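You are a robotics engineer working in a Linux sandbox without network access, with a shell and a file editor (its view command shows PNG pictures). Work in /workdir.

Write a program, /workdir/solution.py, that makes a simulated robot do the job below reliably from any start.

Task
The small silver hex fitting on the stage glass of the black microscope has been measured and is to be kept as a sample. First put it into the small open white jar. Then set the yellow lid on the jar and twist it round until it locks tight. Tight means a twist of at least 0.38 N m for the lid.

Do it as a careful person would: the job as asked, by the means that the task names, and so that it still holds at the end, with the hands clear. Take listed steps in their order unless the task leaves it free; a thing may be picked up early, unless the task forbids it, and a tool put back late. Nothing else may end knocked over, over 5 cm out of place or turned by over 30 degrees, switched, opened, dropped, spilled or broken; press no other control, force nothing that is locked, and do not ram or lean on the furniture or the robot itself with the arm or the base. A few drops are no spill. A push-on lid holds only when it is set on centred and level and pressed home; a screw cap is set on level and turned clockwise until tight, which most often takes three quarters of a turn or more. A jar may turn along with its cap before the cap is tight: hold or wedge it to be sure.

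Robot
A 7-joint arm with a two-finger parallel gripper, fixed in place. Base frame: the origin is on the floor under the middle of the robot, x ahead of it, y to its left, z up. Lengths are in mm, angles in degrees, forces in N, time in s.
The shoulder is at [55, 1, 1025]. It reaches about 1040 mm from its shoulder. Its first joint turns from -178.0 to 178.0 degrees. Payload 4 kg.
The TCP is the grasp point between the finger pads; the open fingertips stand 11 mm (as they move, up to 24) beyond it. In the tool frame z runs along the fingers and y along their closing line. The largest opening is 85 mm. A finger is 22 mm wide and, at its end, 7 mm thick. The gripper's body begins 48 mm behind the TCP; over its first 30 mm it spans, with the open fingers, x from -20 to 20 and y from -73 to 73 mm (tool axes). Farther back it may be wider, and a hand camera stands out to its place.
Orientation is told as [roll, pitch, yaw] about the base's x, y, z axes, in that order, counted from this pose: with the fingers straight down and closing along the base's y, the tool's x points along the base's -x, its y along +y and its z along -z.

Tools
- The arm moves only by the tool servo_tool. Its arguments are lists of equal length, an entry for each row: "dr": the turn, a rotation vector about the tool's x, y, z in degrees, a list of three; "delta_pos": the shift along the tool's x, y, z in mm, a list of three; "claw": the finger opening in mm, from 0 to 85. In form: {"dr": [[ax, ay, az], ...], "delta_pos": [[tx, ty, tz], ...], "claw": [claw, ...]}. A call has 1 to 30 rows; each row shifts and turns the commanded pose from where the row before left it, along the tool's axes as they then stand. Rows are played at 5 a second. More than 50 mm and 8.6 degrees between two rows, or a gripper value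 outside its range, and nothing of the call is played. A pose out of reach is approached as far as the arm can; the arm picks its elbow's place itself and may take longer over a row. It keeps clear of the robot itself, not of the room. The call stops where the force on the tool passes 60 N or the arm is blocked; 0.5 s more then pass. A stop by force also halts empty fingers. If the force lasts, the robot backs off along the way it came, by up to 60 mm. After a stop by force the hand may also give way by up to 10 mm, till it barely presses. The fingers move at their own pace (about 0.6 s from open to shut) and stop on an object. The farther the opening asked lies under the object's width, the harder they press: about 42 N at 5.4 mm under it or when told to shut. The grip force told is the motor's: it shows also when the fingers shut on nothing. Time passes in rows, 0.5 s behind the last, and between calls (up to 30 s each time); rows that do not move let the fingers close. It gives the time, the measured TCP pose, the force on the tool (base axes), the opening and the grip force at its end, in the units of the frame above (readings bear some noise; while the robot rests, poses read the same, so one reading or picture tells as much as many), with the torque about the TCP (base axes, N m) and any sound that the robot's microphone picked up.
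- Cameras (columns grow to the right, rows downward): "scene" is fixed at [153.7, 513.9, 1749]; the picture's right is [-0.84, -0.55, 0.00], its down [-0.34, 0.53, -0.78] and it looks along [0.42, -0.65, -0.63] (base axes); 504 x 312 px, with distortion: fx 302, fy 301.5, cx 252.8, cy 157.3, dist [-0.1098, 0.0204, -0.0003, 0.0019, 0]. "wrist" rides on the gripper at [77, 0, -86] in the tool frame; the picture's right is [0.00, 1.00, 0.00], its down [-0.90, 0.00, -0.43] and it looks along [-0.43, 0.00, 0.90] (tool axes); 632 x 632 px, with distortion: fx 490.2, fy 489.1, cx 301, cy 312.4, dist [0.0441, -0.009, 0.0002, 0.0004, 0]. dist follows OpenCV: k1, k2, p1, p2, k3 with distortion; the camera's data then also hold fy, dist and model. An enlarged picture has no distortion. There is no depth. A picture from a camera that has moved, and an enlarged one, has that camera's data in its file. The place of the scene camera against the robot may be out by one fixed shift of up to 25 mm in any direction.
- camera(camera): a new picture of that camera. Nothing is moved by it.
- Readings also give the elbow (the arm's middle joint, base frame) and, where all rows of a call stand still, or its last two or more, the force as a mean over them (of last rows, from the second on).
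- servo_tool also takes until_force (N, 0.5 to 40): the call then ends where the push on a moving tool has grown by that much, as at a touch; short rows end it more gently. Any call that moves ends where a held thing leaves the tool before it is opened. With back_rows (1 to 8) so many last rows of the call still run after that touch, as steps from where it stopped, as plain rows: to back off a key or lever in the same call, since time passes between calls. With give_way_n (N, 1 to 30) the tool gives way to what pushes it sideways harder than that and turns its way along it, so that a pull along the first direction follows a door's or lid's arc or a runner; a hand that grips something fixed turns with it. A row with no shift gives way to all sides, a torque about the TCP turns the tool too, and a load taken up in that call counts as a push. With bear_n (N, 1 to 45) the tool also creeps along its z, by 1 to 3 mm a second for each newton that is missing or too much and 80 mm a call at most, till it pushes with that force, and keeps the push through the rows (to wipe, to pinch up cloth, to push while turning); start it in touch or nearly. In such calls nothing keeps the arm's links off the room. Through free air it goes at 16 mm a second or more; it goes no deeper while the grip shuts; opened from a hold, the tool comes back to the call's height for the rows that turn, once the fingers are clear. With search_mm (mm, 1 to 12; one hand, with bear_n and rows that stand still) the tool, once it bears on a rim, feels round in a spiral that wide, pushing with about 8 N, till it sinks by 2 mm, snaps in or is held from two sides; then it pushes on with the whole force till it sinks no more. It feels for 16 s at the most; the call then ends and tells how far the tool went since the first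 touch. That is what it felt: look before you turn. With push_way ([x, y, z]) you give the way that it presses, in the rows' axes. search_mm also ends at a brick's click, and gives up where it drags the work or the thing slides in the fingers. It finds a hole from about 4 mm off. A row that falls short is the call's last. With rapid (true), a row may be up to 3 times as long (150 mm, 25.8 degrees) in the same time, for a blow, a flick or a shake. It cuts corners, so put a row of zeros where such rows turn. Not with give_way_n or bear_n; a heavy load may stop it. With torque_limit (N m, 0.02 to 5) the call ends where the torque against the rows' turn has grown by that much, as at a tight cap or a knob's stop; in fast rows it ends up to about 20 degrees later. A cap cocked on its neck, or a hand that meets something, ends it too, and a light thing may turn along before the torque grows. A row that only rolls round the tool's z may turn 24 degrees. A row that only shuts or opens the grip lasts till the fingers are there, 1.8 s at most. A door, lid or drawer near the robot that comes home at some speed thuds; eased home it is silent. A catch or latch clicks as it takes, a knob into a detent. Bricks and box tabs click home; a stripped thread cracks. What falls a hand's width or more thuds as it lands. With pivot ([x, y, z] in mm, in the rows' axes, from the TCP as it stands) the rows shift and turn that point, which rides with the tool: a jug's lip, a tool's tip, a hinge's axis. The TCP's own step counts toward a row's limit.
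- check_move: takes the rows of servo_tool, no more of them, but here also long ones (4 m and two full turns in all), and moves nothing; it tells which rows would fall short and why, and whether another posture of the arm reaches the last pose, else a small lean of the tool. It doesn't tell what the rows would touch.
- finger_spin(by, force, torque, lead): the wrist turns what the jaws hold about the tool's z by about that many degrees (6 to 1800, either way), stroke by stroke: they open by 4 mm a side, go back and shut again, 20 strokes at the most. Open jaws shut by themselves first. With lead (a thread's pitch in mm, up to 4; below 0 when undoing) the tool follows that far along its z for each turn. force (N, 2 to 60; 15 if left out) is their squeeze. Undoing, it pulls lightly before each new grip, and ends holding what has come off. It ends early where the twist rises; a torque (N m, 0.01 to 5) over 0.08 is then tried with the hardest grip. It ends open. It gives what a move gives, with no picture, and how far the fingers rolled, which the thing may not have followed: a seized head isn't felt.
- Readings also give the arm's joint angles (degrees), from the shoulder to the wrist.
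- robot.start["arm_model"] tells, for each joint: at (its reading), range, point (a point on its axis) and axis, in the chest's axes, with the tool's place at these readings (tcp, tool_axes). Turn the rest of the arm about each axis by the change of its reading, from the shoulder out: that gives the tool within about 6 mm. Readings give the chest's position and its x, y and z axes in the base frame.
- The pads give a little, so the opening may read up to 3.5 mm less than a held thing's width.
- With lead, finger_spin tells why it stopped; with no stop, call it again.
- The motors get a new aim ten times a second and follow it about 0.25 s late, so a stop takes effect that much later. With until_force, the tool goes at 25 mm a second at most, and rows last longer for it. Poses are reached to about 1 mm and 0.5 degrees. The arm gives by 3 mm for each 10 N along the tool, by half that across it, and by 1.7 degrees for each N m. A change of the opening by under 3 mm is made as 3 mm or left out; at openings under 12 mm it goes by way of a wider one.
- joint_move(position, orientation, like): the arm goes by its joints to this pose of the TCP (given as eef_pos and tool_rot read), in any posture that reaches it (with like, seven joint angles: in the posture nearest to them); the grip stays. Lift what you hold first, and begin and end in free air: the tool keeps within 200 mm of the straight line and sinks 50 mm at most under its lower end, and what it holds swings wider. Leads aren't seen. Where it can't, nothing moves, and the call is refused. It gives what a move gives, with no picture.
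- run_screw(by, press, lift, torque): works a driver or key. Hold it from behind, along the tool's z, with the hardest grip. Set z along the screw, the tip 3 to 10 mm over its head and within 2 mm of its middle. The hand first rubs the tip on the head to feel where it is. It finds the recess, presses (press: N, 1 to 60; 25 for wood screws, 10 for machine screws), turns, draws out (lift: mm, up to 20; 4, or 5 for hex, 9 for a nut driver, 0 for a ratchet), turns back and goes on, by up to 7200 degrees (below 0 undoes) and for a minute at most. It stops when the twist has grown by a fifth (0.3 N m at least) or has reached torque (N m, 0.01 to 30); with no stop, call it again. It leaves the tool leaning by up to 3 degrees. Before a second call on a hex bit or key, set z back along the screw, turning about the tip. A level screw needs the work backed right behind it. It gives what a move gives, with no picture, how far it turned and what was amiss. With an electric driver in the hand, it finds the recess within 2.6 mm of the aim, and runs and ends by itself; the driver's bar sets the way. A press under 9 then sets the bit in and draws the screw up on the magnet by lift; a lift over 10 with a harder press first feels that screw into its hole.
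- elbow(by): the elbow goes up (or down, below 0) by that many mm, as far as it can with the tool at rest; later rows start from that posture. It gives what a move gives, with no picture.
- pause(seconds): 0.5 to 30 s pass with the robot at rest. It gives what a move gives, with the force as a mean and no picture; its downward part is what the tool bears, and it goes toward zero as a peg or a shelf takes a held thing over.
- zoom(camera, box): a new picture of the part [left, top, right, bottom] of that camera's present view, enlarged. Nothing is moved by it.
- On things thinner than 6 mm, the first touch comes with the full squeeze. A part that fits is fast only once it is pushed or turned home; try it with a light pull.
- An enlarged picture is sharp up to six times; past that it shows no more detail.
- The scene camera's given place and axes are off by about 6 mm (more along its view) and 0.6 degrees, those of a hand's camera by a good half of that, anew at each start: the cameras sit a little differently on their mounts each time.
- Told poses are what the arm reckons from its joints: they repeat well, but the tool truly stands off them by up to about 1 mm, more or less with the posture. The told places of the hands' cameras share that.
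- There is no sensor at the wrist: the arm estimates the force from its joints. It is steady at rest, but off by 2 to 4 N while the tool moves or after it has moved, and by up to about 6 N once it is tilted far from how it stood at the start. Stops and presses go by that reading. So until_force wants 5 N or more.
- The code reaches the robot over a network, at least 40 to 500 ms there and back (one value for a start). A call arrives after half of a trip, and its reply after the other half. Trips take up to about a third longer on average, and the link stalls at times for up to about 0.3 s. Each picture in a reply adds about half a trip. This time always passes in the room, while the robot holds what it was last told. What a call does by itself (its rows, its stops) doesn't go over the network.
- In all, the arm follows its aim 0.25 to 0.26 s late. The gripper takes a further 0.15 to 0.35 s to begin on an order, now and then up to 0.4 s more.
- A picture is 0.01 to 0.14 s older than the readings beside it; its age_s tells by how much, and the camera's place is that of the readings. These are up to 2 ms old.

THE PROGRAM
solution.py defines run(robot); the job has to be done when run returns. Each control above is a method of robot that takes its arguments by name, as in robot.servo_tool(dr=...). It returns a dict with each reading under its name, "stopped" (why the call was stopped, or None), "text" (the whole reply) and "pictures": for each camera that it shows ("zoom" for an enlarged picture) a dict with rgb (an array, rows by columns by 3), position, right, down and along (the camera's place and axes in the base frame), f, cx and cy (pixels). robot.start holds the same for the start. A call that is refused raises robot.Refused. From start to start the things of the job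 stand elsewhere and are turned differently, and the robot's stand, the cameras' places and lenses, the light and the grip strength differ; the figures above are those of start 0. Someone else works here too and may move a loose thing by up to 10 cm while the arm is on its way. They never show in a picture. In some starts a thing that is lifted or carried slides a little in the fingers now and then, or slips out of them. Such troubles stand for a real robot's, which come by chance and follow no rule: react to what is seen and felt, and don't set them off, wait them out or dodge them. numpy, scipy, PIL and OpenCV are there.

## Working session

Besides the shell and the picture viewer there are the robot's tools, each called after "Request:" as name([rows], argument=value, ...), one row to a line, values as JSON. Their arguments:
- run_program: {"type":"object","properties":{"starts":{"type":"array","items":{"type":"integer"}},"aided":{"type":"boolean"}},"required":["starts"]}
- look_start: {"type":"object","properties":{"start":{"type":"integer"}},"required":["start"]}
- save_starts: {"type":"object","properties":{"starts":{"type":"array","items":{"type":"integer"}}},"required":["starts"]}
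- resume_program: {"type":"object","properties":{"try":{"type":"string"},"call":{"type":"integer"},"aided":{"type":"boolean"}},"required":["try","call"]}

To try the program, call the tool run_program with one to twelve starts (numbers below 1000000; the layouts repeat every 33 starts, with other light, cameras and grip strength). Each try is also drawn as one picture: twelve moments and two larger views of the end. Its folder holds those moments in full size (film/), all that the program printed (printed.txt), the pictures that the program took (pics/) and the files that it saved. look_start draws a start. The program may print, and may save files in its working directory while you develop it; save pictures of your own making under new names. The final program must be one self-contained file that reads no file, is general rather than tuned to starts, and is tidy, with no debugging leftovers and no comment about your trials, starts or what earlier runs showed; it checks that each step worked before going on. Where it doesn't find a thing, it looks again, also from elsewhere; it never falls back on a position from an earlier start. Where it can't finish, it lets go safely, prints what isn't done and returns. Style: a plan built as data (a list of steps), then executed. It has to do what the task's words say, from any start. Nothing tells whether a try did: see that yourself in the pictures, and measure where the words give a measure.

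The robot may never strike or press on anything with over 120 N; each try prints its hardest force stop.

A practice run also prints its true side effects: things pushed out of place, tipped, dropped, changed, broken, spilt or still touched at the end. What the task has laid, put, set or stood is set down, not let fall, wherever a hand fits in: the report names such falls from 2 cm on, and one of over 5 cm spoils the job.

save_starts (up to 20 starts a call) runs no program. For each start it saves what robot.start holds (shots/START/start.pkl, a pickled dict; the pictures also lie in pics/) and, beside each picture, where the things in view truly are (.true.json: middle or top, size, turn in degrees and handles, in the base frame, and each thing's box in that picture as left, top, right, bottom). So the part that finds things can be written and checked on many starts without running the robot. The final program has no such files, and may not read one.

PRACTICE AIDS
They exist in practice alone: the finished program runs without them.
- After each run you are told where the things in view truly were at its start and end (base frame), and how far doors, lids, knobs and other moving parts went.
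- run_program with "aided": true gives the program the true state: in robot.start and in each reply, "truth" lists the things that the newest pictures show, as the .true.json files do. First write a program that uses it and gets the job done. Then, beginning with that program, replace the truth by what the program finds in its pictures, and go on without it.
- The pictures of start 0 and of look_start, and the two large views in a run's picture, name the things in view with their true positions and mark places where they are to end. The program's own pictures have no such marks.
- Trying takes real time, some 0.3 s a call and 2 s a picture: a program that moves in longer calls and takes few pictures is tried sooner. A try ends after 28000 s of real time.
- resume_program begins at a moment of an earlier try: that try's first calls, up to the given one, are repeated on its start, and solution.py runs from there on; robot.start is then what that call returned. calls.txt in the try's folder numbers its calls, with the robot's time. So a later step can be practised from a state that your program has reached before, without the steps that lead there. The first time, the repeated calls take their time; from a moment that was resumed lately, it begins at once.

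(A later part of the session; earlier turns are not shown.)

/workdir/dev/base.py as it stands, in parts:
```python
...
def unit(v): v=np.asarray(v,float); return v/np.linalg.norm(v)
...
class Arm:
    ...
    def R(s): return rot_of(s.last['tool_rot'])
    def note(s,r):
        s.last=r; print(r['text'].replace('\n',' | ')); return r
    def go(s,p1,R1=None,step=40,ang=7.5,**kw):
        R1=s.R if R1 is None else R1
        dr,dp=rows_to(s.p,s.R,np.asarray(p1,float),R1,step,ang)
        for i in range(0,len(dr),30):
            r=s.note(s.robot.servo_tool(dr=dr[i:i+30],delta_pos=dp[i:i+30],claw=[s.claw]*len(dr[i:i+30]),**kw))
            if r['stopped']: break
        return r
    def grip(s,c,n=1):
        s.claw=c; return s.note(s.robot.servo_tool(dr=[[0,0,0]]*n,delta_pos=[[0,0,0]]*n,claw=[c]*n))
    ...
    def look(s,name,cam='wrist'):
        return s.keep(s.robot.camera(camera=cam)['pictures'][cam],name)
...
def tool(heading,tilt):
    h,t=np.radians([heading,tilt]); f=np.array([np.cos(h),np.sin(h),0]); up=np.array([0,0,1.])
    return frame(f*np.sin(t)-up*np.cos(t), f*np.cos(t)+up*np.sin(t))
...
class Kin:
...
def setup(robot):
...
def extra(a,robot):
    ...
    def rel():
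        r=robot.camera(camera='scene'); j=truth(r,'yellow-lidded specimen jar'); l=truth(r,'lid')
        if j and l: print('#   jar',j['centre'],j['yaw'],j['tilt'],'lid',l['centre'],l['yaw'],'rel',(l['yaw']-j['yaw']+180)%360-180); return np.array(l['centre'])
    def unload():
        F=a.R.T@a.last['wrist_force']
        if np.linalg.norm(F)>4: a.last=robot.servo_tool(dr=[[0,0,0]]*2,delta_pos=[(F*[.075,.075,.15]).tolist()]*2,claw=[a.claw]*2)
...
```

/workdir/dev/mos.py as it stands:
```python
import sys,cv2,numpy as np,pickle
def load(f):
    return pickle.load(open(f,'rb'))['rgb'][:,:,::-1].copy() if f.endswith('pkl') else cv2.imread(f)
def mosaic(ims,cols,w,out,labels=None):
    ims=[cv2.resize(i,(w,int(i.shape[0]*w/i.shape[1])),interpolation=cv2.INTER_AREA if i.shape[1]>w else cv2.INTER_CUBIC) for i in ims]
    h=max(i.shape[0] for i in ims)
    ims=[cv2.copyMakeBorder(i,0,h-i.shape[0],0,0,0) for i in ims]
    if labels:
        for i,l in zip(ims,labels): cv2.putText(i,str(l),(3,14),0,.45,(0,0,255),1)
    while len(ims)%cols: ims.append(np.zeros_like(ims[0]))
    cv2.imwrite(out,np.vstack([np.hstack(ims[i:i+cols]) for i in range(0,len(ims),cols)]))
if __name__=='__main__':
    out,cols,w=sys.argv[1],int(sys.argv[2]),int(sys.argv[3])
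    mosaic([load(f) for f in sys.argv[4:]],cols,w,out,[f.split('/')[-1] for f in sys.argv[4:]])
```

Request:
resume_program(try="runs/011_start0", call=64, aided=true)

```text
start 0: the program ran to its end; ended at 133 s after 48 calls; force stops 0; side effects: none; picture: runs/019_start0/film.png
truly, at the start (base frame, mm): hex fitting middle [668.0, -235.0, 1155.0], turned 179.0 degrees; yellow-lidded specimen jar middle [479.0, 144.0, 943.0], turned 160.0 degrees; measuring microscope lamp dial middle [541.0, -90.0, 978.0], turned to 180.0 degrees (shut 0.0, open 180.0); lid middle [550.0, 220.0, 921.0], turned -90.0 degrees; measuring microscope stage middle [690.0, -201.0, 1114.0], slid to 0.0 (shut -20.0, open 20.0); measuring microscope cross slide middle [689.0, -200.0, 1062.0], slid to 0.0 (shut -20.0, open 20.0)
truly, at the end (base frame, mm): yellow-lidded specimen jar middle [472.0, 155.0, 943.0], turned 111.0 degrees; lid middle [472.0, 155.0, 968.0], turned 120.0 degrees; measuring microscope lamp dial middle [541.0, -90.0, 978.0], turned to 180.0 degrees (shut 0.0, open 180.0); third counter unit shallow drawer middle [630.0, 155.0, 766.0], slid to 0.0 (shut 0.0, open 394.0); micrometer case middle [650.0, 420.0, 926.0], turned -90.0 degrees; outside micrometer middle [650.0, 415.0, 935.0], turned -90.0 degrees; instrument case middle [850.0, 340.0, 927.0], turned -93.0 degrees; instrument case middle [900.0, 140.0, 944.0], turned -90.0 degrees; measuring microscope cross slide middle [689.0, -200.0, 1062.0], slid to 0.0 (shut -20.0, open 20.0); measuring microscope front feed screw middle [524.0, -263.0, 1062.0], turned to 0.0 degrees (shut -3600.0, open 3600.0); measuring microscope stage middle [690.0, -201.0, 1114.0], slid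 to 0.0 (shut -20.0, open 20.0)
truly, parts that move: measuring microscope lamp dial turns from 0 (shut) to 180 (open) degrees: 180 at the start, 180 to 180 on the way, 180 at the end; measuring microscope stage slides from -20 (shut) to 20 (open) mm: 0 at the start, 0 to 0 on the way, 0 at the end; measuring microscope cross slide slides from -20 (shut) to 20 (open) mm: 0 at the start, 0 to 0 on the way, 0 at the end; third counter unit shallow drawer slides from 0 (shut) to 394 (open) mm: 0 at the start, 0 to 0 on the way, 0 at the end; measuring microscope front feed screw turns from -3600 (shut) to 3600 (open) degrees: 0 at the start, 0 to 0 on the way, 0 at the end; fourth counter unit shallow drawer slides from 0 (shut) to 394 (open) mm: 0 at the start, 0 to 0 on the way, 0 at the end
```

```bash
cd /workdir; grep '^#' runs/019_start0/log.txt; cd runs/019_start0; python3 ../../dev/mos.py /tmp/a.png 3 400 w0.pkl w30.pkl w20.pkl w10.pkl w5.pkl w1.pkl
```

```text
#   jar [472.0, 155.0, 943.0] 112.0 0 lid [472.0, 156.0, 968.0] 121.0 rel 9.0
#   jar [472.0, 155.0, 943.0] 112.0 0 lid [472.0, 155.0, 968.0] 121.0 rel 9.0
# g [472.         158.54414429 971.58975779]
# dz 30 [ 639.8   10.8 1001.3] [2.0, 0.7, -0.5] [-0.02, 0.45, -0.4]
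# dz 20 [639.8  10.5 991. ] [1.3, 0.2, -1.6] [-0.03, 0.32, -0.23]
# dz 15 [639.8  10.3 987.2] [0.9, 0.0, 0.2] [0.1, 0.43, -0.26]
# dz 10 [640.6  10.5 981.7] [1.8, 1.5, 0.7] [0.05, 0.36, -0.34]
# dz 5 [640.1  10.7 977.1] [2.0, 0.7, 0.4] [0.0, 0.53, -0.4]
# dz 1 [640.1   9.3 972.2] [1.9, 0.2, -1.4] [0.01, 0.62, -0.3]
#   jar [472.0, 155.0, 943.0] 111.0 0 lid [472.0, 155.0, 968.0] 120.0 rel 9.0
```

View /tmp/a.png

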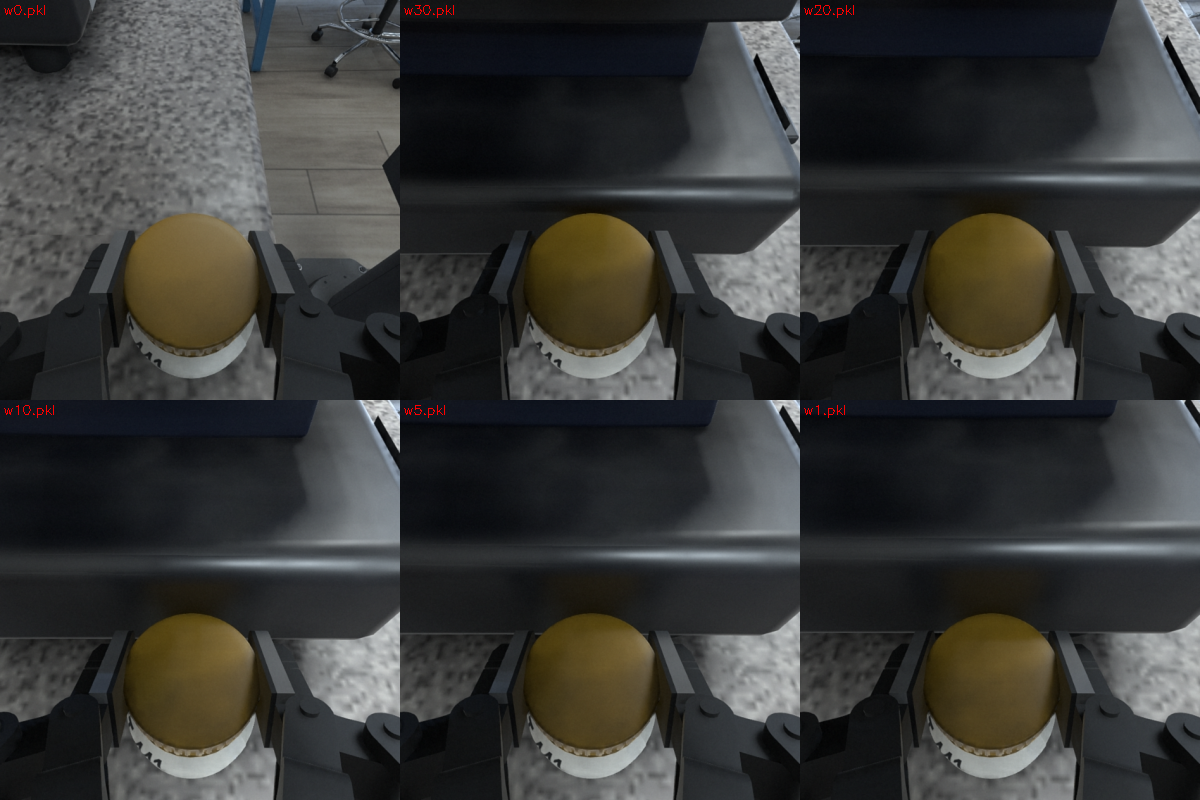

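```bash
cd /workdir; cat > dev/lp.py <<'E'
import numpy as np
from scipy.optimize import linprog
# wall at +x, z up, lid turned clockwise (about -z). forces on the jar
def solve(psi,G,Fmax,mu=.25,mp=.55,aw=33,theta=0):
    cols=[];tags=[]
    W=lambda p,f: np.r_[f,np.cross(p,f)]
    z=np.array([0,0,1.])
    t=np.radians(theta); up=np.array([np.sin(t),0,np.cos(t)]); nw=np.array([-np.cos(t),0,np.sin(t)])
    if theta==0:
        for a in np.radians(np.arange(0,360,15)):
            e=np.array([np.cos(a),np.sin(a),0]); cols.append(W(24*e,z+mu*np.cross(z,e))); tags.append('f')
        cols.append(W([28,0,aw],np.array([-1,mu,0]))); tags.append('w')
    else:
        cols.append(W([-25,0,0],up+[0,-mu,0])); tags.append('f')
        cols.append(W([27,0,2],nw+[0,mu,0])); tags.append('w')
    c=np.array([-np.sin(np.radians(psi)),np.cos(np.radians(psi)),0]); s=np.cross(c,z)
    for sg in (1,-1):
        for h in (48,61):
            for a in np.radians(np.arange(0,360,15)):
                cols.append(W(sg*23.5*c+h*z,-sg*c+mp*(np.cos(a)*s+np.sin(a)*z))); tags.append('p')
    A=np.array(cols).T; tags=np.array(tags); pad=(tags=='p')*1.
    T=A[5]*(1-pad)
    dirs=np.random.RandomState(0).randn(1500,3); dirs/=np.linalg.norm(dirs,axis=1)[:,None]
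    r=linprog(-T,A_ub=dirs@(A[:3]*pad),b_ub=np.full(len(dirs),Fmax),A_eq=np.vstack([A,pad]),b_eq=np.r_[np.zeros(6),2*G])
    x=r.x; return round(T@x/1000,3),(A[:3]*pad@x).round(0)
for G in (34,42,50):
    for F in (45,55):
        print(G,F,'tilt45',solve(0,G,F,theta=45))
        for psi in (-60,-45,-30,-15,0,15,30,45,60): print('    psi',psi,solve(psi,G,F))
E
python3 dev/lp.py; python3 - <<'E'
import pickle
s=pickle.load(open('/workdir/shots/3/start.pkl','rb')); print(s.keys()); print(s['text'])
E
```

```text
34 45 tilt45 (np.float64(0.319), array([  4.,  -1., -35.]))
    psi -60 (np.float64(0.342), array([ 21.,  -2., -27.]))
    psi -45 (np.float64(0.334), array([ 18.,  -3., -28.]))
    psi -30 (np.float64(0.333), array([ 16.,  -4., -29.]))
    psi -15 (np.float64(0.337), array([ 18.,  -7., -27.]))
    psi 0 (np.float64(0.353), array([ 22.,  -9., -26.]))
    psi 15 (np.float64(0.386), array([ 30., -13., -24.]))
    psi 30 (np.float64(0.429), array([ 32., -14., -29.]))
    psi 45 (np.float64(0.429), array([ 32., -14., -29.]))
    psi 60 (np.float64(0.424), array([ 32., -14., -29.]))
34 55 tilt45 (np.float64(0.319), array([  4.,  -1., -35.]))
    psi -60 (np.float64(0.342), array([ 21.,  -2., -27.]))
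    psi -45 (np.float64(0.334), array([ 18.,  -3., -28.]))
    psi -30 (np.float64(0.333), array([ 16.,  -4., -29.]))
    psi -15 (np.float64(0.337), array([ 18.,  -7., -27.]))
    psi 0 (np.float64(0.353), array([ 22.,  -9., -26.]))
    psi 15 (np.float64(0.386), array([ 30., -13., -24.]))
    psi 30 (np.float64(0.453), array([ 43., -16., -22.]))
    psi 45 (np.float64(0.505), array([ 43., -18., -30.]))
    psi 60 (np.float64(0.495), array([ 45., -15., -28.]))
42 45 tilt45 (np.float64(0.394), array([  5.,  -2., -43.]))
    psi -60 (np.float64(0.422), array([ 26.,  -2., -33.]))
    psi -45 (np.float64(0.413), array([ 22.,  -3., -34.]))
    psi -30 (np.float64(0.411), array([ 20.,  -5., -35.]))
    psi -15 (np.float64(0.416), array([ 22.,  -8., -34.]))
    psi 0 (np.float64(0.436), array([ 27., -12., -32.]))
    psi 15 (np.float64(0.446), array([ 28., -13., -33.]))
    psi 30 (np.float64(0.441), array([ 28., -13., -33.]))
    psi 45 (np.float64(0.438), array([ 31., -14., -29.]))
    psi 60 (np.float64(0.435), array([ 32., -14., -29.]))
42 55 tilt45 (np.float64(0.394), array([  5.,  -2., -43.]))
    psi -60 (np.float64(0.422), array([ 26.,  -2., -33.]))
    psi -45 (np.float64(0.413), array([ 22.,  -3., -34.]))
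    psi -30 (np.float64(0.411), array([ 20.,  -5., -35.]))
    psi -15 (np.float64(0.416), array([ 22.,  -8., -34.]))
    psi 0 (np.float64(0.436), array([ 27., -12., -32.]))
    psi 15 (np.float64(0.477), array([ 37., -16., -30.]))
    psi 30 (np.float64(0.526), array([ 39., -18., -35.]))
    psi 45 (np.float64(0.525), array([ 39., -18., -35.]))
    psi 60 (np.float64(0.519), array([ 39., -17., -36.]))
50 45 tilt45 (np.float64(0.415), array([  1.,  -0., -45.]))
    psi -60 (np.float64(0.461), array([ 31.,  -7., -32.]))
    psi -45 (np.float64(0.465), array([ 27.,  -7., -35.]))
    psi -30 (np.float64(0.464), array([ 28.,  -7., -35.]))
    psi -15 (np.float64(0.461), array([ 28., -10., -34.]))
    psi 0 (np.float64(0.457), array([ 28., -11., -34.]))
    psi 15 (np.float64(0.453), array([ 28., -12., -33.]))
    psi 30 (np.float64(0.449), array([ 28., -13., -33.]))
    psi 45 (np.float64(0.446), array([ 28., -13., -33.]))
    psi 60 (np.float64(0.443), array([ 31., -13., -30.]))
50 55 tilt45 (np.float64(0.469), array([  6.,  -2., -51.]))
    psi -60 (np.float64(0.503), array([ 31.,  -3., -40.]))
    psi -45 (np.float64(0.491), array([ 26.,  -4., -41.]))
    psi -30 (np.float64(0.49), array([ 24.,  -6., -42.]))
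    psi -15 (np.float64(0.496), array([ 26., -10., -40.]))
    psi 0 (np.float64(0.519), array([ 32., -14., -39.]))
    psi 15 (np.float64(0.543), array([ 34., -16., -40.]))
    psi 30 (np.float64(0.538), array([ 34., -16., -40.]))
    psi 45 (np.float64(0.534), array([ 39., -17., -36.]))
    psi 60 (np.float64(0.531), array([ 39., -17., -36.]))
dict_keys(['stopped', 'text', 't', 'eef_pos', 'tool_rot', 'wrist_force', 'ft_torque', 'finger_gap', 'finger_force', 'joint angles', 'elbow', 'chest position', 'chest axes', 'pictures', 'arm_model'])
t: 0.0
eef_pos: [382.2, 292.3, 1129.1]
tool_rot: [0.0, 0.1, 0.0]
wrist_force: [0.0, 0.0, 0.0]
ft_torque: [0.0, 0.0, 0.0]
finger_gap: 85.2
finger_force: 0.1
joint angles: [44.5, 16.7, 3.6, 71.4, -1.1, 92.0, 138.9]
elbow: [149.9, 81.0, 1427.8]
chest position: [0.1, 0.1, 1024.7]
chest axes: [[1.0, 0.0, 0.0], [0.0, 1.0, 0.0], [0.0, 0.0, 1.0]]
```

```bash
cd /workdir; cat > dev/e14.py <<'E'
def run(robot):
    a,jm,tr=setup(robot); a.claw=0; turn,rel,unload=extra(a,robot)
    unload(); c=rel(); a.grip(62)
    a.go([c[0],c[1],1060],tool(0,0)); a.go([c[0],c[1],1060],tool(-45,0)); R=tool(-45,68)
    back=13
    g=np.array([c[0],c[1],971])-R[:,2]*back
    off=g-[c[0],c[1],968]
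    a.go(g-R[:,2]*50,R); a.go(g,R); a.go(g,R); a.grip(0); a.look('w0'); rel(); print('# g',g)
    w=np.array([640,15,968.])+off
    a.go(g+[0,0,10],R); a.go(w+[0,30,10],R); a.go(w+[0,0,2],R); a.go(w+[0,0,2],R)
    a.go(w+[0,-30,2],R,step=1.5,until_force=6); print('# wall',a.p-off,a.last['wrist_force'])
    def show(n):
        r=a.last; print('#',n,(a.p-off).round(1),r['tool_rot'],'F',r['wrist_force'],'T',r['ft_torque'],r['finger_gap'],r['stopped'])
    way=unit([0,-.75,-.66])
    def bear(n,deg,N):
        a.note(robot.servo_tool(dr=[(a.R.T@[0,0,-deg/n]).tolist()]*n,delta_pos=[[0,0,0]]*n,claw=[0]*n,bear_n=N,push_way=(a.R.T@way).tolist(),pivot=(R.T@-off).tolist()))
    bear(8,0,20); show('20'); bear(8,0,45); show('45'); a.look('w1')
    for i in range(5):
        bear(3,5,45); show('turn'); a.look('w%d'%(i+2)); rel()
    unload(); show('unl'); unload(); show('unl')
    a.go(a.p+[0,10,8]); a.go(w+[0,30,10],R); a.go(g+[0,0,10],R); a.go(g,R); a.grip(62); rel()
E
cat dev/base.py dev/e14.py > solution.py
```

```text
(no output)
```

Request:
resume_program(try="runs/011_start0", call=64, aided=true)

```text
start 0: the program ran to its end; ended at 117 s after 42 calls; force stops 0; side effects: none; picture: runs/020_start0/film.png
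truly, at the start (base frame, mm): hex fitting middle [668.0, -235.0, 1155.0], turned 179.0 degrees; yellow-lidded specimen jar middle [479.0, 144.0, 943.0], turned 160.0 degrees; measuring microscope lamp dial middle [541.0, -90.0, 978.0], turned to 180.0 degrees (shut 0.0, open 180.0); lid middle [550.0, 220.0, 921.0], turned -90.0 degrees; measuring microscope stage middle [690.0, -201.0, 1114.0], slid to 0.0 (shut -20.0, open 20.0); measuring microscope cross slide middle [689.0, -200.0, 1062.0], slid to 0.0 (shut -20.0, open 20.0)
truly, at the end (base frame, mm): yellow-lidded specimen jar middle [473.0, 156.0, 943.0], turned 121.0 degrees; lid middle [473.0, 156.0, 968.0], turned 123.0 degrees; measuring microscope lamp dial middle [541.0, -90.0, 978.0], turned to 180.0 degrees (shut 0.0, open 180.0); third counter unit shallow drawer middle [630.0, 155.0, 766.0], slid to 0.0 (shut 0.0, open 394.0); micrometer case middle [650.0, 420.0, 926.0], turned -90.0 degrees; outside micrometer middle [650.0, 415.0, 935.0], turned -90.0 degrees; instrument case middle [850.0, 340.0, 927.0], turned -93.0 degrees; instrument case middle [900.0, 140.0, 944.0], turned -90.0 degrees; measuring microscope cross slide middle [689.0, -200.0, 1062.0], slid to 0.0 (shut -20.0, open 20.0); measuring microscope front feed screw middle [524.0, -263.0, 1062.0], turned to 0.0 degrees (shut -3600.0, open 3600.0)
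truly, parts that move: measuring microscope lamp dial turns from 0 (shut) to 180 (open) degrees: 180 at the start, 180 to 180 on the way, 180 at the end; measuring microscope stage slides from -20 (shut) to 20 (open) mm: 0 at the start, 0 to 0 on the way, 0 at the end; measuring microscope cross slide slides from -20 (shut) to 20 (open) mm: 0 at the start, 0 to 0 on the way, 0 at the end; third counter unit shallow drawer slides from 0 (shut) to 394 (open) mm: 0 at the start, 0 to 0 on the way, 0 at the end; measuring microscope front feed screw turns from -3600 (shut) to 3600 (open) degrees: 0 at the start, 0 to 0 on the way, 0 at the end; fourth counter unit shallow drawer slides from 0 (shut) to 394 (open) mm: 0 at the start, 0 to 0 on the way, 0 at the end
```

```bash
cd /workdir; grep '^#' runs/020_start0/log.txt; cd runs/020_start0; python3 ../../dev/mos.py /tmp/a.png 3 400 w0.pkl w1.pkl w3.pkl w4.pkl w5.pkl w6.pkl
```

```text
#   jar [472.0, 155.0, 943.0] 112.0 0 lid [472.0, 156.0, 968.0] 121.0 rel 9.0
#   jar [473.0, 156.0, 943.0] 112.0 0 lid [473.0, 156.0, 968.0] 121.0 rel 9.0
# g [463.47696612 164.52303388 975.86988571]
# wall [640.72303388   8.07696612 970.33011429] [1.2, 0.7, -1.6]
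# 20 [640.8   7.7 968.1] [-0.4, 68.6, 135.2] F [-1.5, 13.7, 13.8] T [-0.13, 0.3, -0.47] 47.1 None
# 45 [640.6   7.5 967.7] [-1.0, 69.4, 135.1] F [-4.4, 27.7, 33.7] T [-0.53, 0.29, -0.54] 47.1 None
# turn [643.4   7.3 967.5] [-0.9, 69.0, 130.7] F [-1.7, 25.8, 34.1] T [-0.81, 0.27, -0.35] 47.1 None
#   jar [644.0, 7.0, 942.0] 109.0 0 lid [644.0, 7.0, 968.0] 118.0 rel 9.0
# turn [646.3   6.8 967.5] [-1.3, 69.1, 125.5] F [0.6, 25.2, 34.6] T [-0.82, 0.38, 0.09] 47.1 None
#   jar [646.0, 5.0, 942.0] 104.0 0 lid [646.0, 5.0, 968.0] 113.0 rel 9.0
# turn [648.2   6.5 967.2] [-4.0, 69.1, 118.7] F [3.5, 26.0, 37.4] T [-0.53, 0.05, 0.3] 47.1 None
#   jar [647.0, 5.0, 942.0] 102.0 1 lid [647.0, 5.0, 968.0] 109.0 rel 7.0
# turn [649.5   6.5 966.9] [-4.5, 69.0, 113.5] F [3.6, 27.6, 36.9] T [-0.54, 0.09, 0.25] 47.1 None
#   jar [648.0, 5.0, 943.0] 100.0 2 lid [648.0, 4.0, 968.0] 104.0 rel 4.0
# turn [650.9   6.6 966.8] [-5.1, 69.1, 108.0] F [5.7, 25.8, 36.4] T [-0.23, 0.21, 0.28] 47.1 None
#   jar [648.0, 5.0, 943.0] 98.0 3 lid [648.0, 4.0, 968.0] 100.0 rel 2.0
# unl [650.8   6.9 966.9] [-4.2, 69.1, 108.3] F [9.6, 16.1, 25.2] T [-0.14, 0.02, 0.24] 47.1 None
# unl [650.4   7.  967.1] [-3.7, 69.0, 108.4] F [10.5, 10.7, 16.3] T [-0.09, -0.05, 0.24] 47.1 None
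#   jar [473.0, 156.0, 943.0] 121.0 0 lid [473.0, 156.0, 968.0] 123.0 rel 2.0
```

View /tmp/a.png

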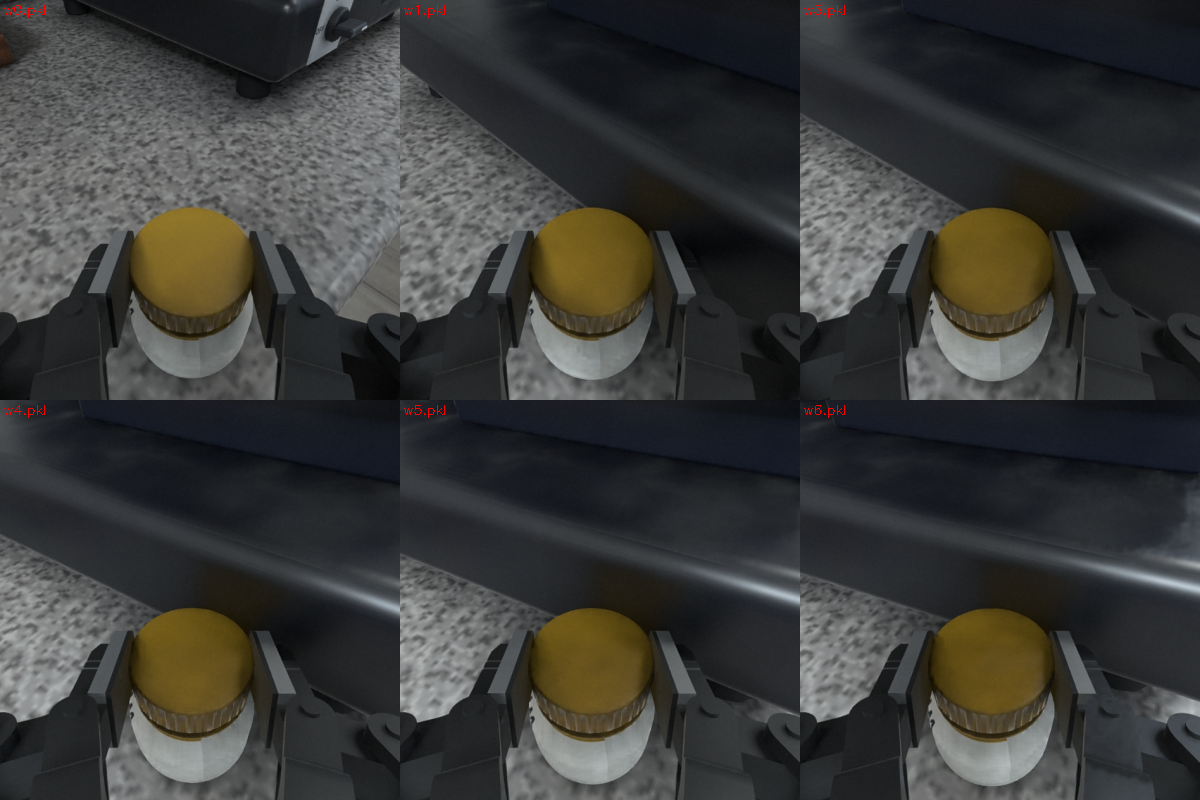

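```bash
cd /workdir; cat > dev/e15.py <<'E'
def run(robot):
    a,jm,tr=setup(robot); a.claw=0; turn,rel,unload=extra(a,robot)
    unload(); c=rel(); a.grip(62)
    a.go([c[0],c[1],1060],tool(0,0)); a.go([c[0],c[1],1060],tool(-45,0)); R=tool(-50,70)
    back=14
    g=np.array([c[0],c[1],970.5])-R[:,2]*back
    off=g-[c[0],c[1],968]; piv=R.T@-off
    a.go(g-R[:,2]*50,R); a.go(g,R); a.go(g,R); a.grip(0); a.look('w0'); rel(); print('# g',g)
    w=np.array([640,15,968.])+off
    a.go(g+[0,0,10],R); a.go(w+[0,30,10],R); a.go(w+[0,0,2],R); a.go(w+[0,0,2],R)
    def rows(n,shift=(0,0,0),deg=0,**kw):
        R=a.R; dr=[];dp=[]
        for i in range(n):
            dp.append((R.T@np.array(shift)/n).tolist()); dr.append((R.T@[0,0,-deg/n]).tolist()); R=Rot.from_rotvec([0,0,-np.radians(deg/n)]).as_matrix()@R
        dr+=[[0,0,0]]*2; dp+=[[0,0,0]]*2
        return a.note(robot.servo_tool(dr=dr,delta_pos=dp,claw=[0]*(n+2),pivot=piv.tolist(),**kw))
    rows(1); F0=np.array(a.last['mean force']); print('# tare',F0)
    a.go(w+[0,-30,2],R,step=1.5,until_force=6); print('# wall',a.p-off,a.last['wrist_force'])
    def show(n):
        r=a.last; print('#',n,(a.p+a.R@piv).round(1),r['tool_rot'],'F',(r['wrist_force']-F0).round(1),'T',r['ft_torque'],r['finger_gap'],r['stopped'])
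    def load(Ft,k=.8):
        F=a.last['wrist_force']-F0; e=np.array([0,Ft[0]-F[1],Ft[1]-F[2]]); rows(2,-k*a.R@(np.array([.15,.15,.3])*(a.R.T@e))); show('load')
    load((12,12));load((20,20)); load((30,28)); load((36,32)); load((36,32)); rel()
    for i in range(5):
        rows(3,(-1,0,0),6); show('turn'); a.look('w%d'%(i+2)); rel(); load((36,32))
    load((0,0),1); load((0,0),1)
    a.go(a.p+[0,10,8]); a.go(w+[0,30,10],R); a.go(g+[0,0,10],R); a.go(g,R); a.grip(62); rel()
E
cat dev/base.py dev/e15.py > solution.py
```

```text
(no output)
```

Request:
resume_program(try="runs/011_start0", call=64, aided=true)

```text
start 0: the program ran to its end; ended at 130 s after 51 calls; force stops 0; side effects: none; picture: runs/021_start0/film.png
truly, at the start (base frame, mm): hex fitting middle [668.0, -235.0, 1155.0], turned 179.0 degrees; yellow-lidded specimen jar middle [479.0, 144.0, 943.0], turned 160.0 degrees; measuring microscope lamp dial middle [541.0, -90.0, 978.0], turned to 180.0 degrees (shut 0.0, open 180.0); lid middle [550.0, 220.0, 921.0], turned -90.0 degrees; measuring microscope stage middle [690.0, -201.0, 1114.0], slid to 0.0 (shut -20.0, open 20.0); measuring microscope cross slide middle [689.0, -200.0, 1062.0], slid to 0.0 (shut -20.0, open 20.0)
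truly, at the end (base frame, mm): yellow-lidded specimen jar middle [473.0, 157.0, 943.0], turned 119.0 degrees; lid middle [473.0, 157.0, 968.0], turned 123.0 degrees; third counter unit shallow drawer middle [630.0, 155.0, 766.0], slid to 0.0 (shut 0.0, open 394.0); measuring microscope lamp dial middle [541.0, -90.0, 978.0], turned to 180.0 degrees (shut 0.0, open 180.0); micrometer case middle [650.0, 420.0, 926.0], turned -90.0 degrees; outside micrometer middle [650.0, 415.0, 935.0], turned -90.0 degrees; instrument case middle [850.0, 340.0, 927.0], turned -93.0 degrees; instrument case middle [900.0, 140.0, 944.0], turned -90.0 degrees; measuring microscope cross slide middle [689.0, -200.0, 1062.0], slid to 0.0 (shut -20.0, open 20.0); measuring microscope front feed screw middle [524.0, -263.0, 1062.0], turned to 0.0 degrees (shut -3600.0, open 3600.0)
truly, parts that move: measuring microscope lamp dial turns from 0 (shut) to 180 (open) degrees: 180 at the start, 180 to 180 on the way, 180 at the end; measuring microscope stage slides from -20 (shut) to 20 (open) mm: 0 at the start, 0 to 0 on the way, 0 at the end; measuring microscope cross slide slides from -20 (shut) to 20 (open) mm: 0 at the start, 0 to 0 on the way, 0 at the end; third counter unit shallow drawer slides from 0 (shut) to 394 (open) mm: 0 at the start, 0 to 0 on the way, 0 at the end; measuring microscope front feed screw turns from -3600 (shut) to 3600 (open) degrees: 0 at the start, 0 to 0 on the way, 0 at the end; fourth counter unit shallow drawer slides from 0 (shut) to 394 (open) mm: 0 at the start, 0 to 0 on the way, 0 at the end
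```

```bash
cd /workdir; grep '^#' runs/021_start0/log.txt; grep -i 'sound\|click\|crack' runs/021_start0/log.txt | cut -c1-50
```

```text
#   jar [472.0, 155.0, 943.0] 112.0 0 lid [472.0, 156.0, 968.0] 121.0 rel 9.0
#   jar [473.0, 156.0, 943.0] 112.0 0 lid [473.0, 156.0, 968.0] 121.0 rel 9.0
# g [463.54368117 166.07784835 975.28828201]
# tare [ 1.55 -0.51 -1.94]
# wall [640.15631883   6.42215165 969.91171799] [1.0, 0.8, -2.4]
# load [640.6   6.1 968.5] [-1.4, 69.9, 128.8] F [-0.8  2.9  0.1] T [-0.11, 0.35, -0.01] 47.1 None
# load [641.1   6.  968.2] [-1.4, 70.0, 128.8] F [-3.8  7.1  6.6] T [-0.19, 0.43, -0.1] 47.1 None
# load [641.7   6.  967.9] [-1.7, 70.1, 128.6] F [-8.2 14.1 13.6] T [-0.27, 0.49, -0.27] 47.1 None
# load [642.3   6.  967.7] [-1.5, 70.3, 128.8] F [-12.5  19.3  20. ] T [-0.29, 0.44, -0.43] 47.1 None
# load [642.7   5.9 967.6] [-1.7, 70.5, 128.7] F [-13.6  23.5  23.8] T [-0.42, 0.39, -0.48] 47.1 None
#   jar [644.0, 6.0, 943.0] 113.0 0 lid [644.0, 5.0, 968.0] 122.0 rel 9.0
# turn [645.7   4.6 968.1] [-3.3, 70.1, 122.1] F [-7.6 20.4 22.2] T [0.08, 0.39, -0.01] 47.1 None
#   jar [647.0, 5.0, 943.0] 108.0 2 lid [647.0, 4.0, 968.0] 117.0 rel 9.0
# load [646.2   4.6 968.1] [-3.6, 70.3, 121.9] F [-9.  24.2 26. ] T [0.0, 0.34, -0.09] 47.1 None
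# turn [648.4   4.4 968.2] [-4.4, 70.5, 116.0] F [-2.6 22.  25.1] T [-0.11, 0.28, 0.35] 47.1 None
#   jar [650.0, 5.0, 943.0] 103.0 3 lid [650.0, 4.0, 968.0] 112.0 rel 9.0
# load [648.6   4.3 968.2] [-4.4, 70.5, 116.0] F [-4.8 26.1 27.5] T [-0.14, 0.3, 0.28] 47.1 None
# turn [650.1   4.2 968.2] [-4.8, 70.5, 109.9] F [ 2.9 26.1 25.1] T [-0.09, 0.14, 0.28] 47.1 None
#   jar [651.0, 5.0, 943.0] 100.0 3 lid [651.0, 4.0, 968.0] 106.0 rel 6.0
# load [650.1   4.2 968.2] [-4.8, 70.5, 109.9] F [ 1.2 28.8 27.2] T [-0.09, 0.17, 0.23] 47.1 None
# turn [651.1   4.4 968.2] [-5.1, 70.7, 103.9] F [ 4.4 29.4 28.4] T [-0.03, 0.13, 0.08] 47.1 None
#   jar [652.0, 5.0, 943.0] 96.0 4 lid [652.0, 4.0, 969.0] 101.0 rel 5.0
# load [650.6   4.3 968.3] [-5.3, 70.7, 103.6] F [ 2.  31.6 28.9] T [-0.03, 0.21, 0.01] 47.1 None
# turn [651.5   4.1 968.6] [-5.7, 70.6, 97.5] F [ 8.4 33.  28.2] T [-0.11, 0.31, 0.03] 47.1 None
#   jar [653.0, 6.0, 944.0] 91.0 4 lid [652.0, 4.0, 969.0] 95.0 rel 4.0
# load [651.    4.2 968.5] [-5.5, 70.6, 97.4] F [ 5.6 33.8 30.2] T [-0.11, 0.37, -0.08] 47.1 None
# load [650.4   4.2 968.5] [-5.5, 70.6, 97.0] F [ 9.8 21.1 19. ] T [-0.01, 0.15, -0.01] 46.7 None
# load [647.6   4.5 968.6] [-3.9, 70.5, 97.8] F [ 6.8 12.4 11. ] T [0.2, 0.21, -0.13] 46.7 None
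#   jar [473.0, 157.0, 943.0] 119.0 0 lid [473.0, 157.0, 968.0] 123.0 rel 4.0
```

```bash
cd /workdir; python3 - <<'E'
s=open('dev/e15.py').read()
i=s.index("    def load("); j=s.index("    a.go(a.p+[0,10,8])")
s=s[:i]+'''    def load(Ft,k=.8,deg=0):
        F=a.last['wrist_force']-F0; e=np.array(Ft)-F; rows(3,-k*e*[.45,.6,.5],deg); show('turn' if deg else 'load')
    load((3,12,12));load((6,22,22)); load((9,34,34)); load((10,34,34));  load((10,34,34)); rel()
    for i in range(7):
        load((13,35,35),.8,5); rel()
    load((0,0,0),.9); load((0,0,0),1)
'''+s[j:]
open('dev/e16.py','w').write(s)
E
cat dev/base.py dev/e16.py > solution.py
```

```text
(no output)
```

Request:
resume_program(try="runs/011_start0", call=64, aided=true)

```text
start 0: the program ran to its end; ended at 128 s after 45 calls; force stops 0; side effects: none; picture: runs/022_start0/film.png
truly, at the start (base frame, mm): hex fitting middle [668.0, -235.0, 1155.0], turned 179.0 degrees; yellow-lidded specimen jar middle [479.0, 144.0, 943.0], turned 160.0 degrees; measuring microscope lamp dial middle [541.0, -90.0, 978.0], turned to 180.0 degrees (shut 0.0, open 180.0); lid middle [550.0, 220.0, 921.0], turned -90.0 degrees; measuring microscope stage middle [690.0, -201.0, 1114.0], slid to 0.0 (shut -20.0, open 20.0); measuring microscope cross slide middle [689.0, -200.0, 1062.0], slid to 0.0 (shut -20.0, open 20.0)
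truly, at the end (base frame, mm): yellow-lidded specimen jar middle [470.0, 161.0, 943.0], turned 133.0 degrees; lid middle [470.0, 161.0, 968.0], turned 131.0 degrees; third counter unit shallow drawer middle [630.0, 155.0, 766.0], slid to 0.0 (shut 0.0, open 394.0); measuring microscope lamp dial middle [541.0, -90.0, 978.0], turned to 180.0 degrees (shut 0.0, open 180.0); micrometer case middle [650.0, 420.0, 926.0], turned -90.0 degrees; outside micrometer middle [650.0, 415.0, 935.0], turned -90.0 degrees; instrument case middle [850.0, 340.0, 927.0], turned -93.0 degrees; instrument case middle [900.0, 140.0, 944.0], turned -90.0 degrees; measuring microscope cross slide middle [689.0, -200.0, 1062.0], slid to 0.0 (shut -20.0, open 20.0); measuring microscope front feed screw middle [524.0, -263.0, 1062.0], turned to 0.0 degrees (shut -3600.0, open 3600.0)
truly, parts that move: measuring microscope lamp dial turns from 0 (shut) to 180 (open) degrees: 180 at the start, 180 to 180 on the way, 180 at the end; measuring microscope stage slides from -20 (shut) to 20 (open) mm: 0 at the start, 0 to 0 on the way, 0 at the end; measuring microscope cross slide slides from -20 (shut) to 20 (open) mm: 0 at the start, 0 to 0 on the way, 0 at the end; third counter unit shallow drawer slides from 0 (shut) to 394 (open) mm: 0 at the start, 0 to 0 on the way, 0 at the end; measuring microscope front feed screw turns from -3600 (shut) to 3600 (open) degrees: 0 at the start, 0 to 0 on the way, 0 at the end; fourth counter unit shallow drawer slides from 0 (shut) to 394 (open) mm: 0 at the start, 0 to 0 on the way, 0 at the end
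```

```bash
cd /workdir; grep '^#' runs/022_start0/log.txt; grep -i 'sound\|click\|crack' runs/022_start0/log.txt | cut -c1-50
```

```text
#   jar [473.0, 155.0, 943.0] 112.0 0 lid [473.0, 156.0, 968.0] 121.0 rel 9.0
#   jar [474.0, 156.0, 943.0] 113.0 0 lid [474.0, 156.0, 968.0] 121.0 rel 8.0
# g [464.54368117 166.07784835 975.28828201]
# tare [ 0.4  -0.93 -1.71]
# wall [640.15631883   5.82215165 969.01171799] [0.2, 0.4, -0.9]
# load [640.1   5.7 968.1] [-0.1, 69.9, 130.1] F [0.8 8.3 6.9] T [-0.13, 0.31, -0.19] 47.1 None
# load [639.9   5.6 968. ] [-0.8, 70.3, 129.9] F [ 1.5 15.1 17.3] T [-0.27, 0.29, -0.11] 47.1 None
# load [639.7   5.9 967.9] [-1.4, 70.6, 130.1] F [ 2.9 26.1 29.4] T [-0.45, 0.26, -0.14] 47.1 None
# load [639.4   6.  967.9] [-1.6, 70.8, 130.3] F [ 6.2 30.  33.4] T [-0.56, 0.28, -0.04] 47.1 None
# load [639.1   6.  967.9] [-1.7, 70.8, 130.5] F [ 8.2 31.7 33.5] T [-0.57, 0.27, -0.01] 47.1 None
#   jar [641.0, 6.0, 943.0] 115.0 1 lid [640.0, 6.0, 968.0] 124.0 rel 9.0
# turn [639.3   4.9 968. ] [-3.8, 70.8, 124.2] F [14.1 31.  33.8] T [-0.37, 0.08, 0.1] 47.1 None
#   jar [641.0, 5.0, 943.0] 112.0 1 lid [640.0, 5.0, 968.0] 119.0 rel 7.0
# turn [638.7   4.  968.2] [-7.5, 70.3, 115.8] F [ 9.4 31.5 35.9] T [-0.03, -0.21, 0.4] 47.1 None
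#   jar [640.0, 5.0, 943.0] 109.0 3 lid [640.0, 4.0, 968.0] 115.0 rel 6.0
# turn [639.1   3.8 968. ] [-6.9, 70.4, 112.0] F [12.4 32.9 32.7] T [0.02, -0.32, 0.44] 47.1 None
#   jar [640.0, 5.0, 943.0] 106.0 3 lid [640.0, 4.0, 968.0] 111.0 rel 5.0
# turn [638.5   3.8 967.9] [-7.4, 70.8, 106.7] F [12.6 35.3 36. ] T [-0.03, -0.07, 0.57] 47.1 None
#   jar [640.0, 5.0, 943.0] 105.0 3 lid [639.0, 4.0, 968.0] 106.0 rel 1.0
# turn [638.2   3.6 967.4] [-5.8, 70.9, 103.2] F [12.5 34.6 32.1] T [-0.24, -0.07, 0.64] 46.7 None
#   jar [639.0, 5.0, 943.0] 103.0 3 lid [639.0, 4.0, 968.0] 102.0 rel -1.0
# turn [638.1   1.5 966. ] [-4.7, 70.9, 99.0] F [12.9 34.4 32.8] T [-0.36, 0.21, 0.22] 46.7 None
#   jar [638.0, 5.0, 943.0] 103.0 4 lid [638.0, 4.0, 969.0] 101.0 rel -2.0
# turn [ 6.373e+02 -1.000e-01  9.650e+02] [-5.1, 71.4, 93.3] F [14.3 33.7 30.1] T [-0.56, 0.29, 0.2] 46.7 None
#   jar [638.0, 5.0, 944.0] 101.0 4 lid [637.0, 4.0, 969.0] 99.0 rel -2.0
# load [6.375e+02 4.000e-01 9.650e+02] [-1.6, 71.0, 94.7] F [ 6.1 11.4  8.9] T [-0.11, 0.15, -0.05] 46.7 None
# load [6.379e+02 5.000e-01 9.654e+02] [0.5, 71.0, 95.7] F [1.  5.5 3. ] T [-0.05, 0.33, -0.39] 46.7 None
#   jar [470.0, 161.0, 943.0] 133.0 0 lid [470.0, 161.0, 968.0] 131.0 rel -2.0
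```

```bash
cd /workdir; python3 dev/mos.py /tmp/a.png 4 400 $(for i in 1 2 5 7 10 12 16 20 24 26 29 31; do echo shots/$i/pics/000_scene.png; done); python3 dev/mos.py /tmp/b.png 4 400 runs/005_start0/w{4,6,8,9}.pkl runs/006_start0/w{1,2,3,4}.pkl $(ls runs/010_start0/*.pkl | head -4); cat dev/m6.py; cat dev/m2.py
```

```text
import sys,json,itertools; sys.path.insert(0,'dev')
from base import *
np.set_printoptions(precision=0,suppress=True,linewidth=200)
def boxpts(x,y,z,step=7):
    g=[np.linspace(a,b,max(2,int(abs(b-a)/step)+2)) for a,b in(x,y,z)]
    P=np.array(list(itertools.product(*g))); on=sum((P[:,i]==g[i][0])|(P[:,i]==g[i][-1]) for i in range(3)); return P[on>=2]
cam=[(x,y,z) for (a,b) in [((77,-115),(99,-103)),((99,-103),(87,-84)),((87,-84),(66,-95))] for x,z in np.linspace(a,b,4) for y in(-14,-7,0,7,14)]
body=[(38*np.cos(t),38*np.sin(t),z) for t in np.linspace(0,2*np.pi,24) for z in np.linspace(-260,-100,17)]
H=np.vstack([cam,body,boxpts((-55,-32),(-20,20),(-122,-85)),boxpts((35,81),(-51,51),(-167,-140)),boxpts((-18,18),(-70,70),(-95,-20))])
def cl(P):
    r=np.hypot(P[...,0],P[...,1]); z=P[...,2]
    def d(*v):
        v=np.array(v); return np.linalg.norm(np.maximum(v,0),axis=0)+np.minimum(v.max(0),0)
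    return np.min([d(r-42,1260-z,z-1293),d(r-34,1290-z),d(abs(P[...,0]-95)-60,abs(P[...,1])-45,1313-z),d(abs(P[...,0]-215)-65,abs(P[...,1])-62),d(abs(P[...,0])-118,abs(P[...,1])-210,z-1140)],axis=0).min(-1)
for name,sh in [('near0',(-530,-49)),('far0',(-680,251)),('45',(-548,509)),('-45',(-778,290))]:
    print(name)
    for x in (60,30,0,-30):
        row=''
        for y in (60,30,0,-30,-60):
            best=(-99,)
            for h in range(-110,61,10):
                for t in range(50,76,5):
                    R=tool(h,t); p=np.array([x,y,1165])-15*R[:,2]; w=p-309*R[:,2]
                    D=np.linalg.norm(w-[*sh,1025])
                    if not 300<D<715: continue
                    c=cl(p+H@R.T)
                    if c>best[0]: best=(c,h,t,D)
            row+='%4.0f h%4d t%d D%3.0f |'%best
        print(x,row)
import sys,json; sys.path.insert(0,'dev')
from base import *
np.set_printoptions(precision=0,suppress=True)
def TT(s):
    T={}
    for c in('scene','wrist'):
        for t in json.load(open(f'shots/{s}/pics/000_{c}.true.json'))['things']: T.setdefault(t['name'],t)
    return T
loc={}
for s in range(33):
    T=TT(s)
    if 'measuring microscope stage' in T:
        st=T['measuring microscope stage']; ax=st['axis']; yaw=np.arctan2(ax[1],ax[0])+np.pi/2
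        R=Rot.from_euler('z',yaw).as_matrix(); c=np.array(st['centre'])*[1,1,0]
        for n,t in T.items():
            loc.setdefault(n,[]).append((s,(np.array(t['centre'])-c)@R,t.get('size'),t.get('now'),round(t.get('yaw',0)-np.degrees(yaw))))
        print(s,round(np.degrees(yaw)),'robot',(-c@R)[:2],*[(n[:3],((np.array(T[n]['centre'])-c)@R)[:2]) for n in('hex fitting','yellow-lidded specimen jar','lid') if n in T])
    else: print(s,'--',[n for n in T if 'micros' in n])
for n,v in loc.items():
    if n[:3] not in('hex','yel','lid'): print(n,v[:3])
```

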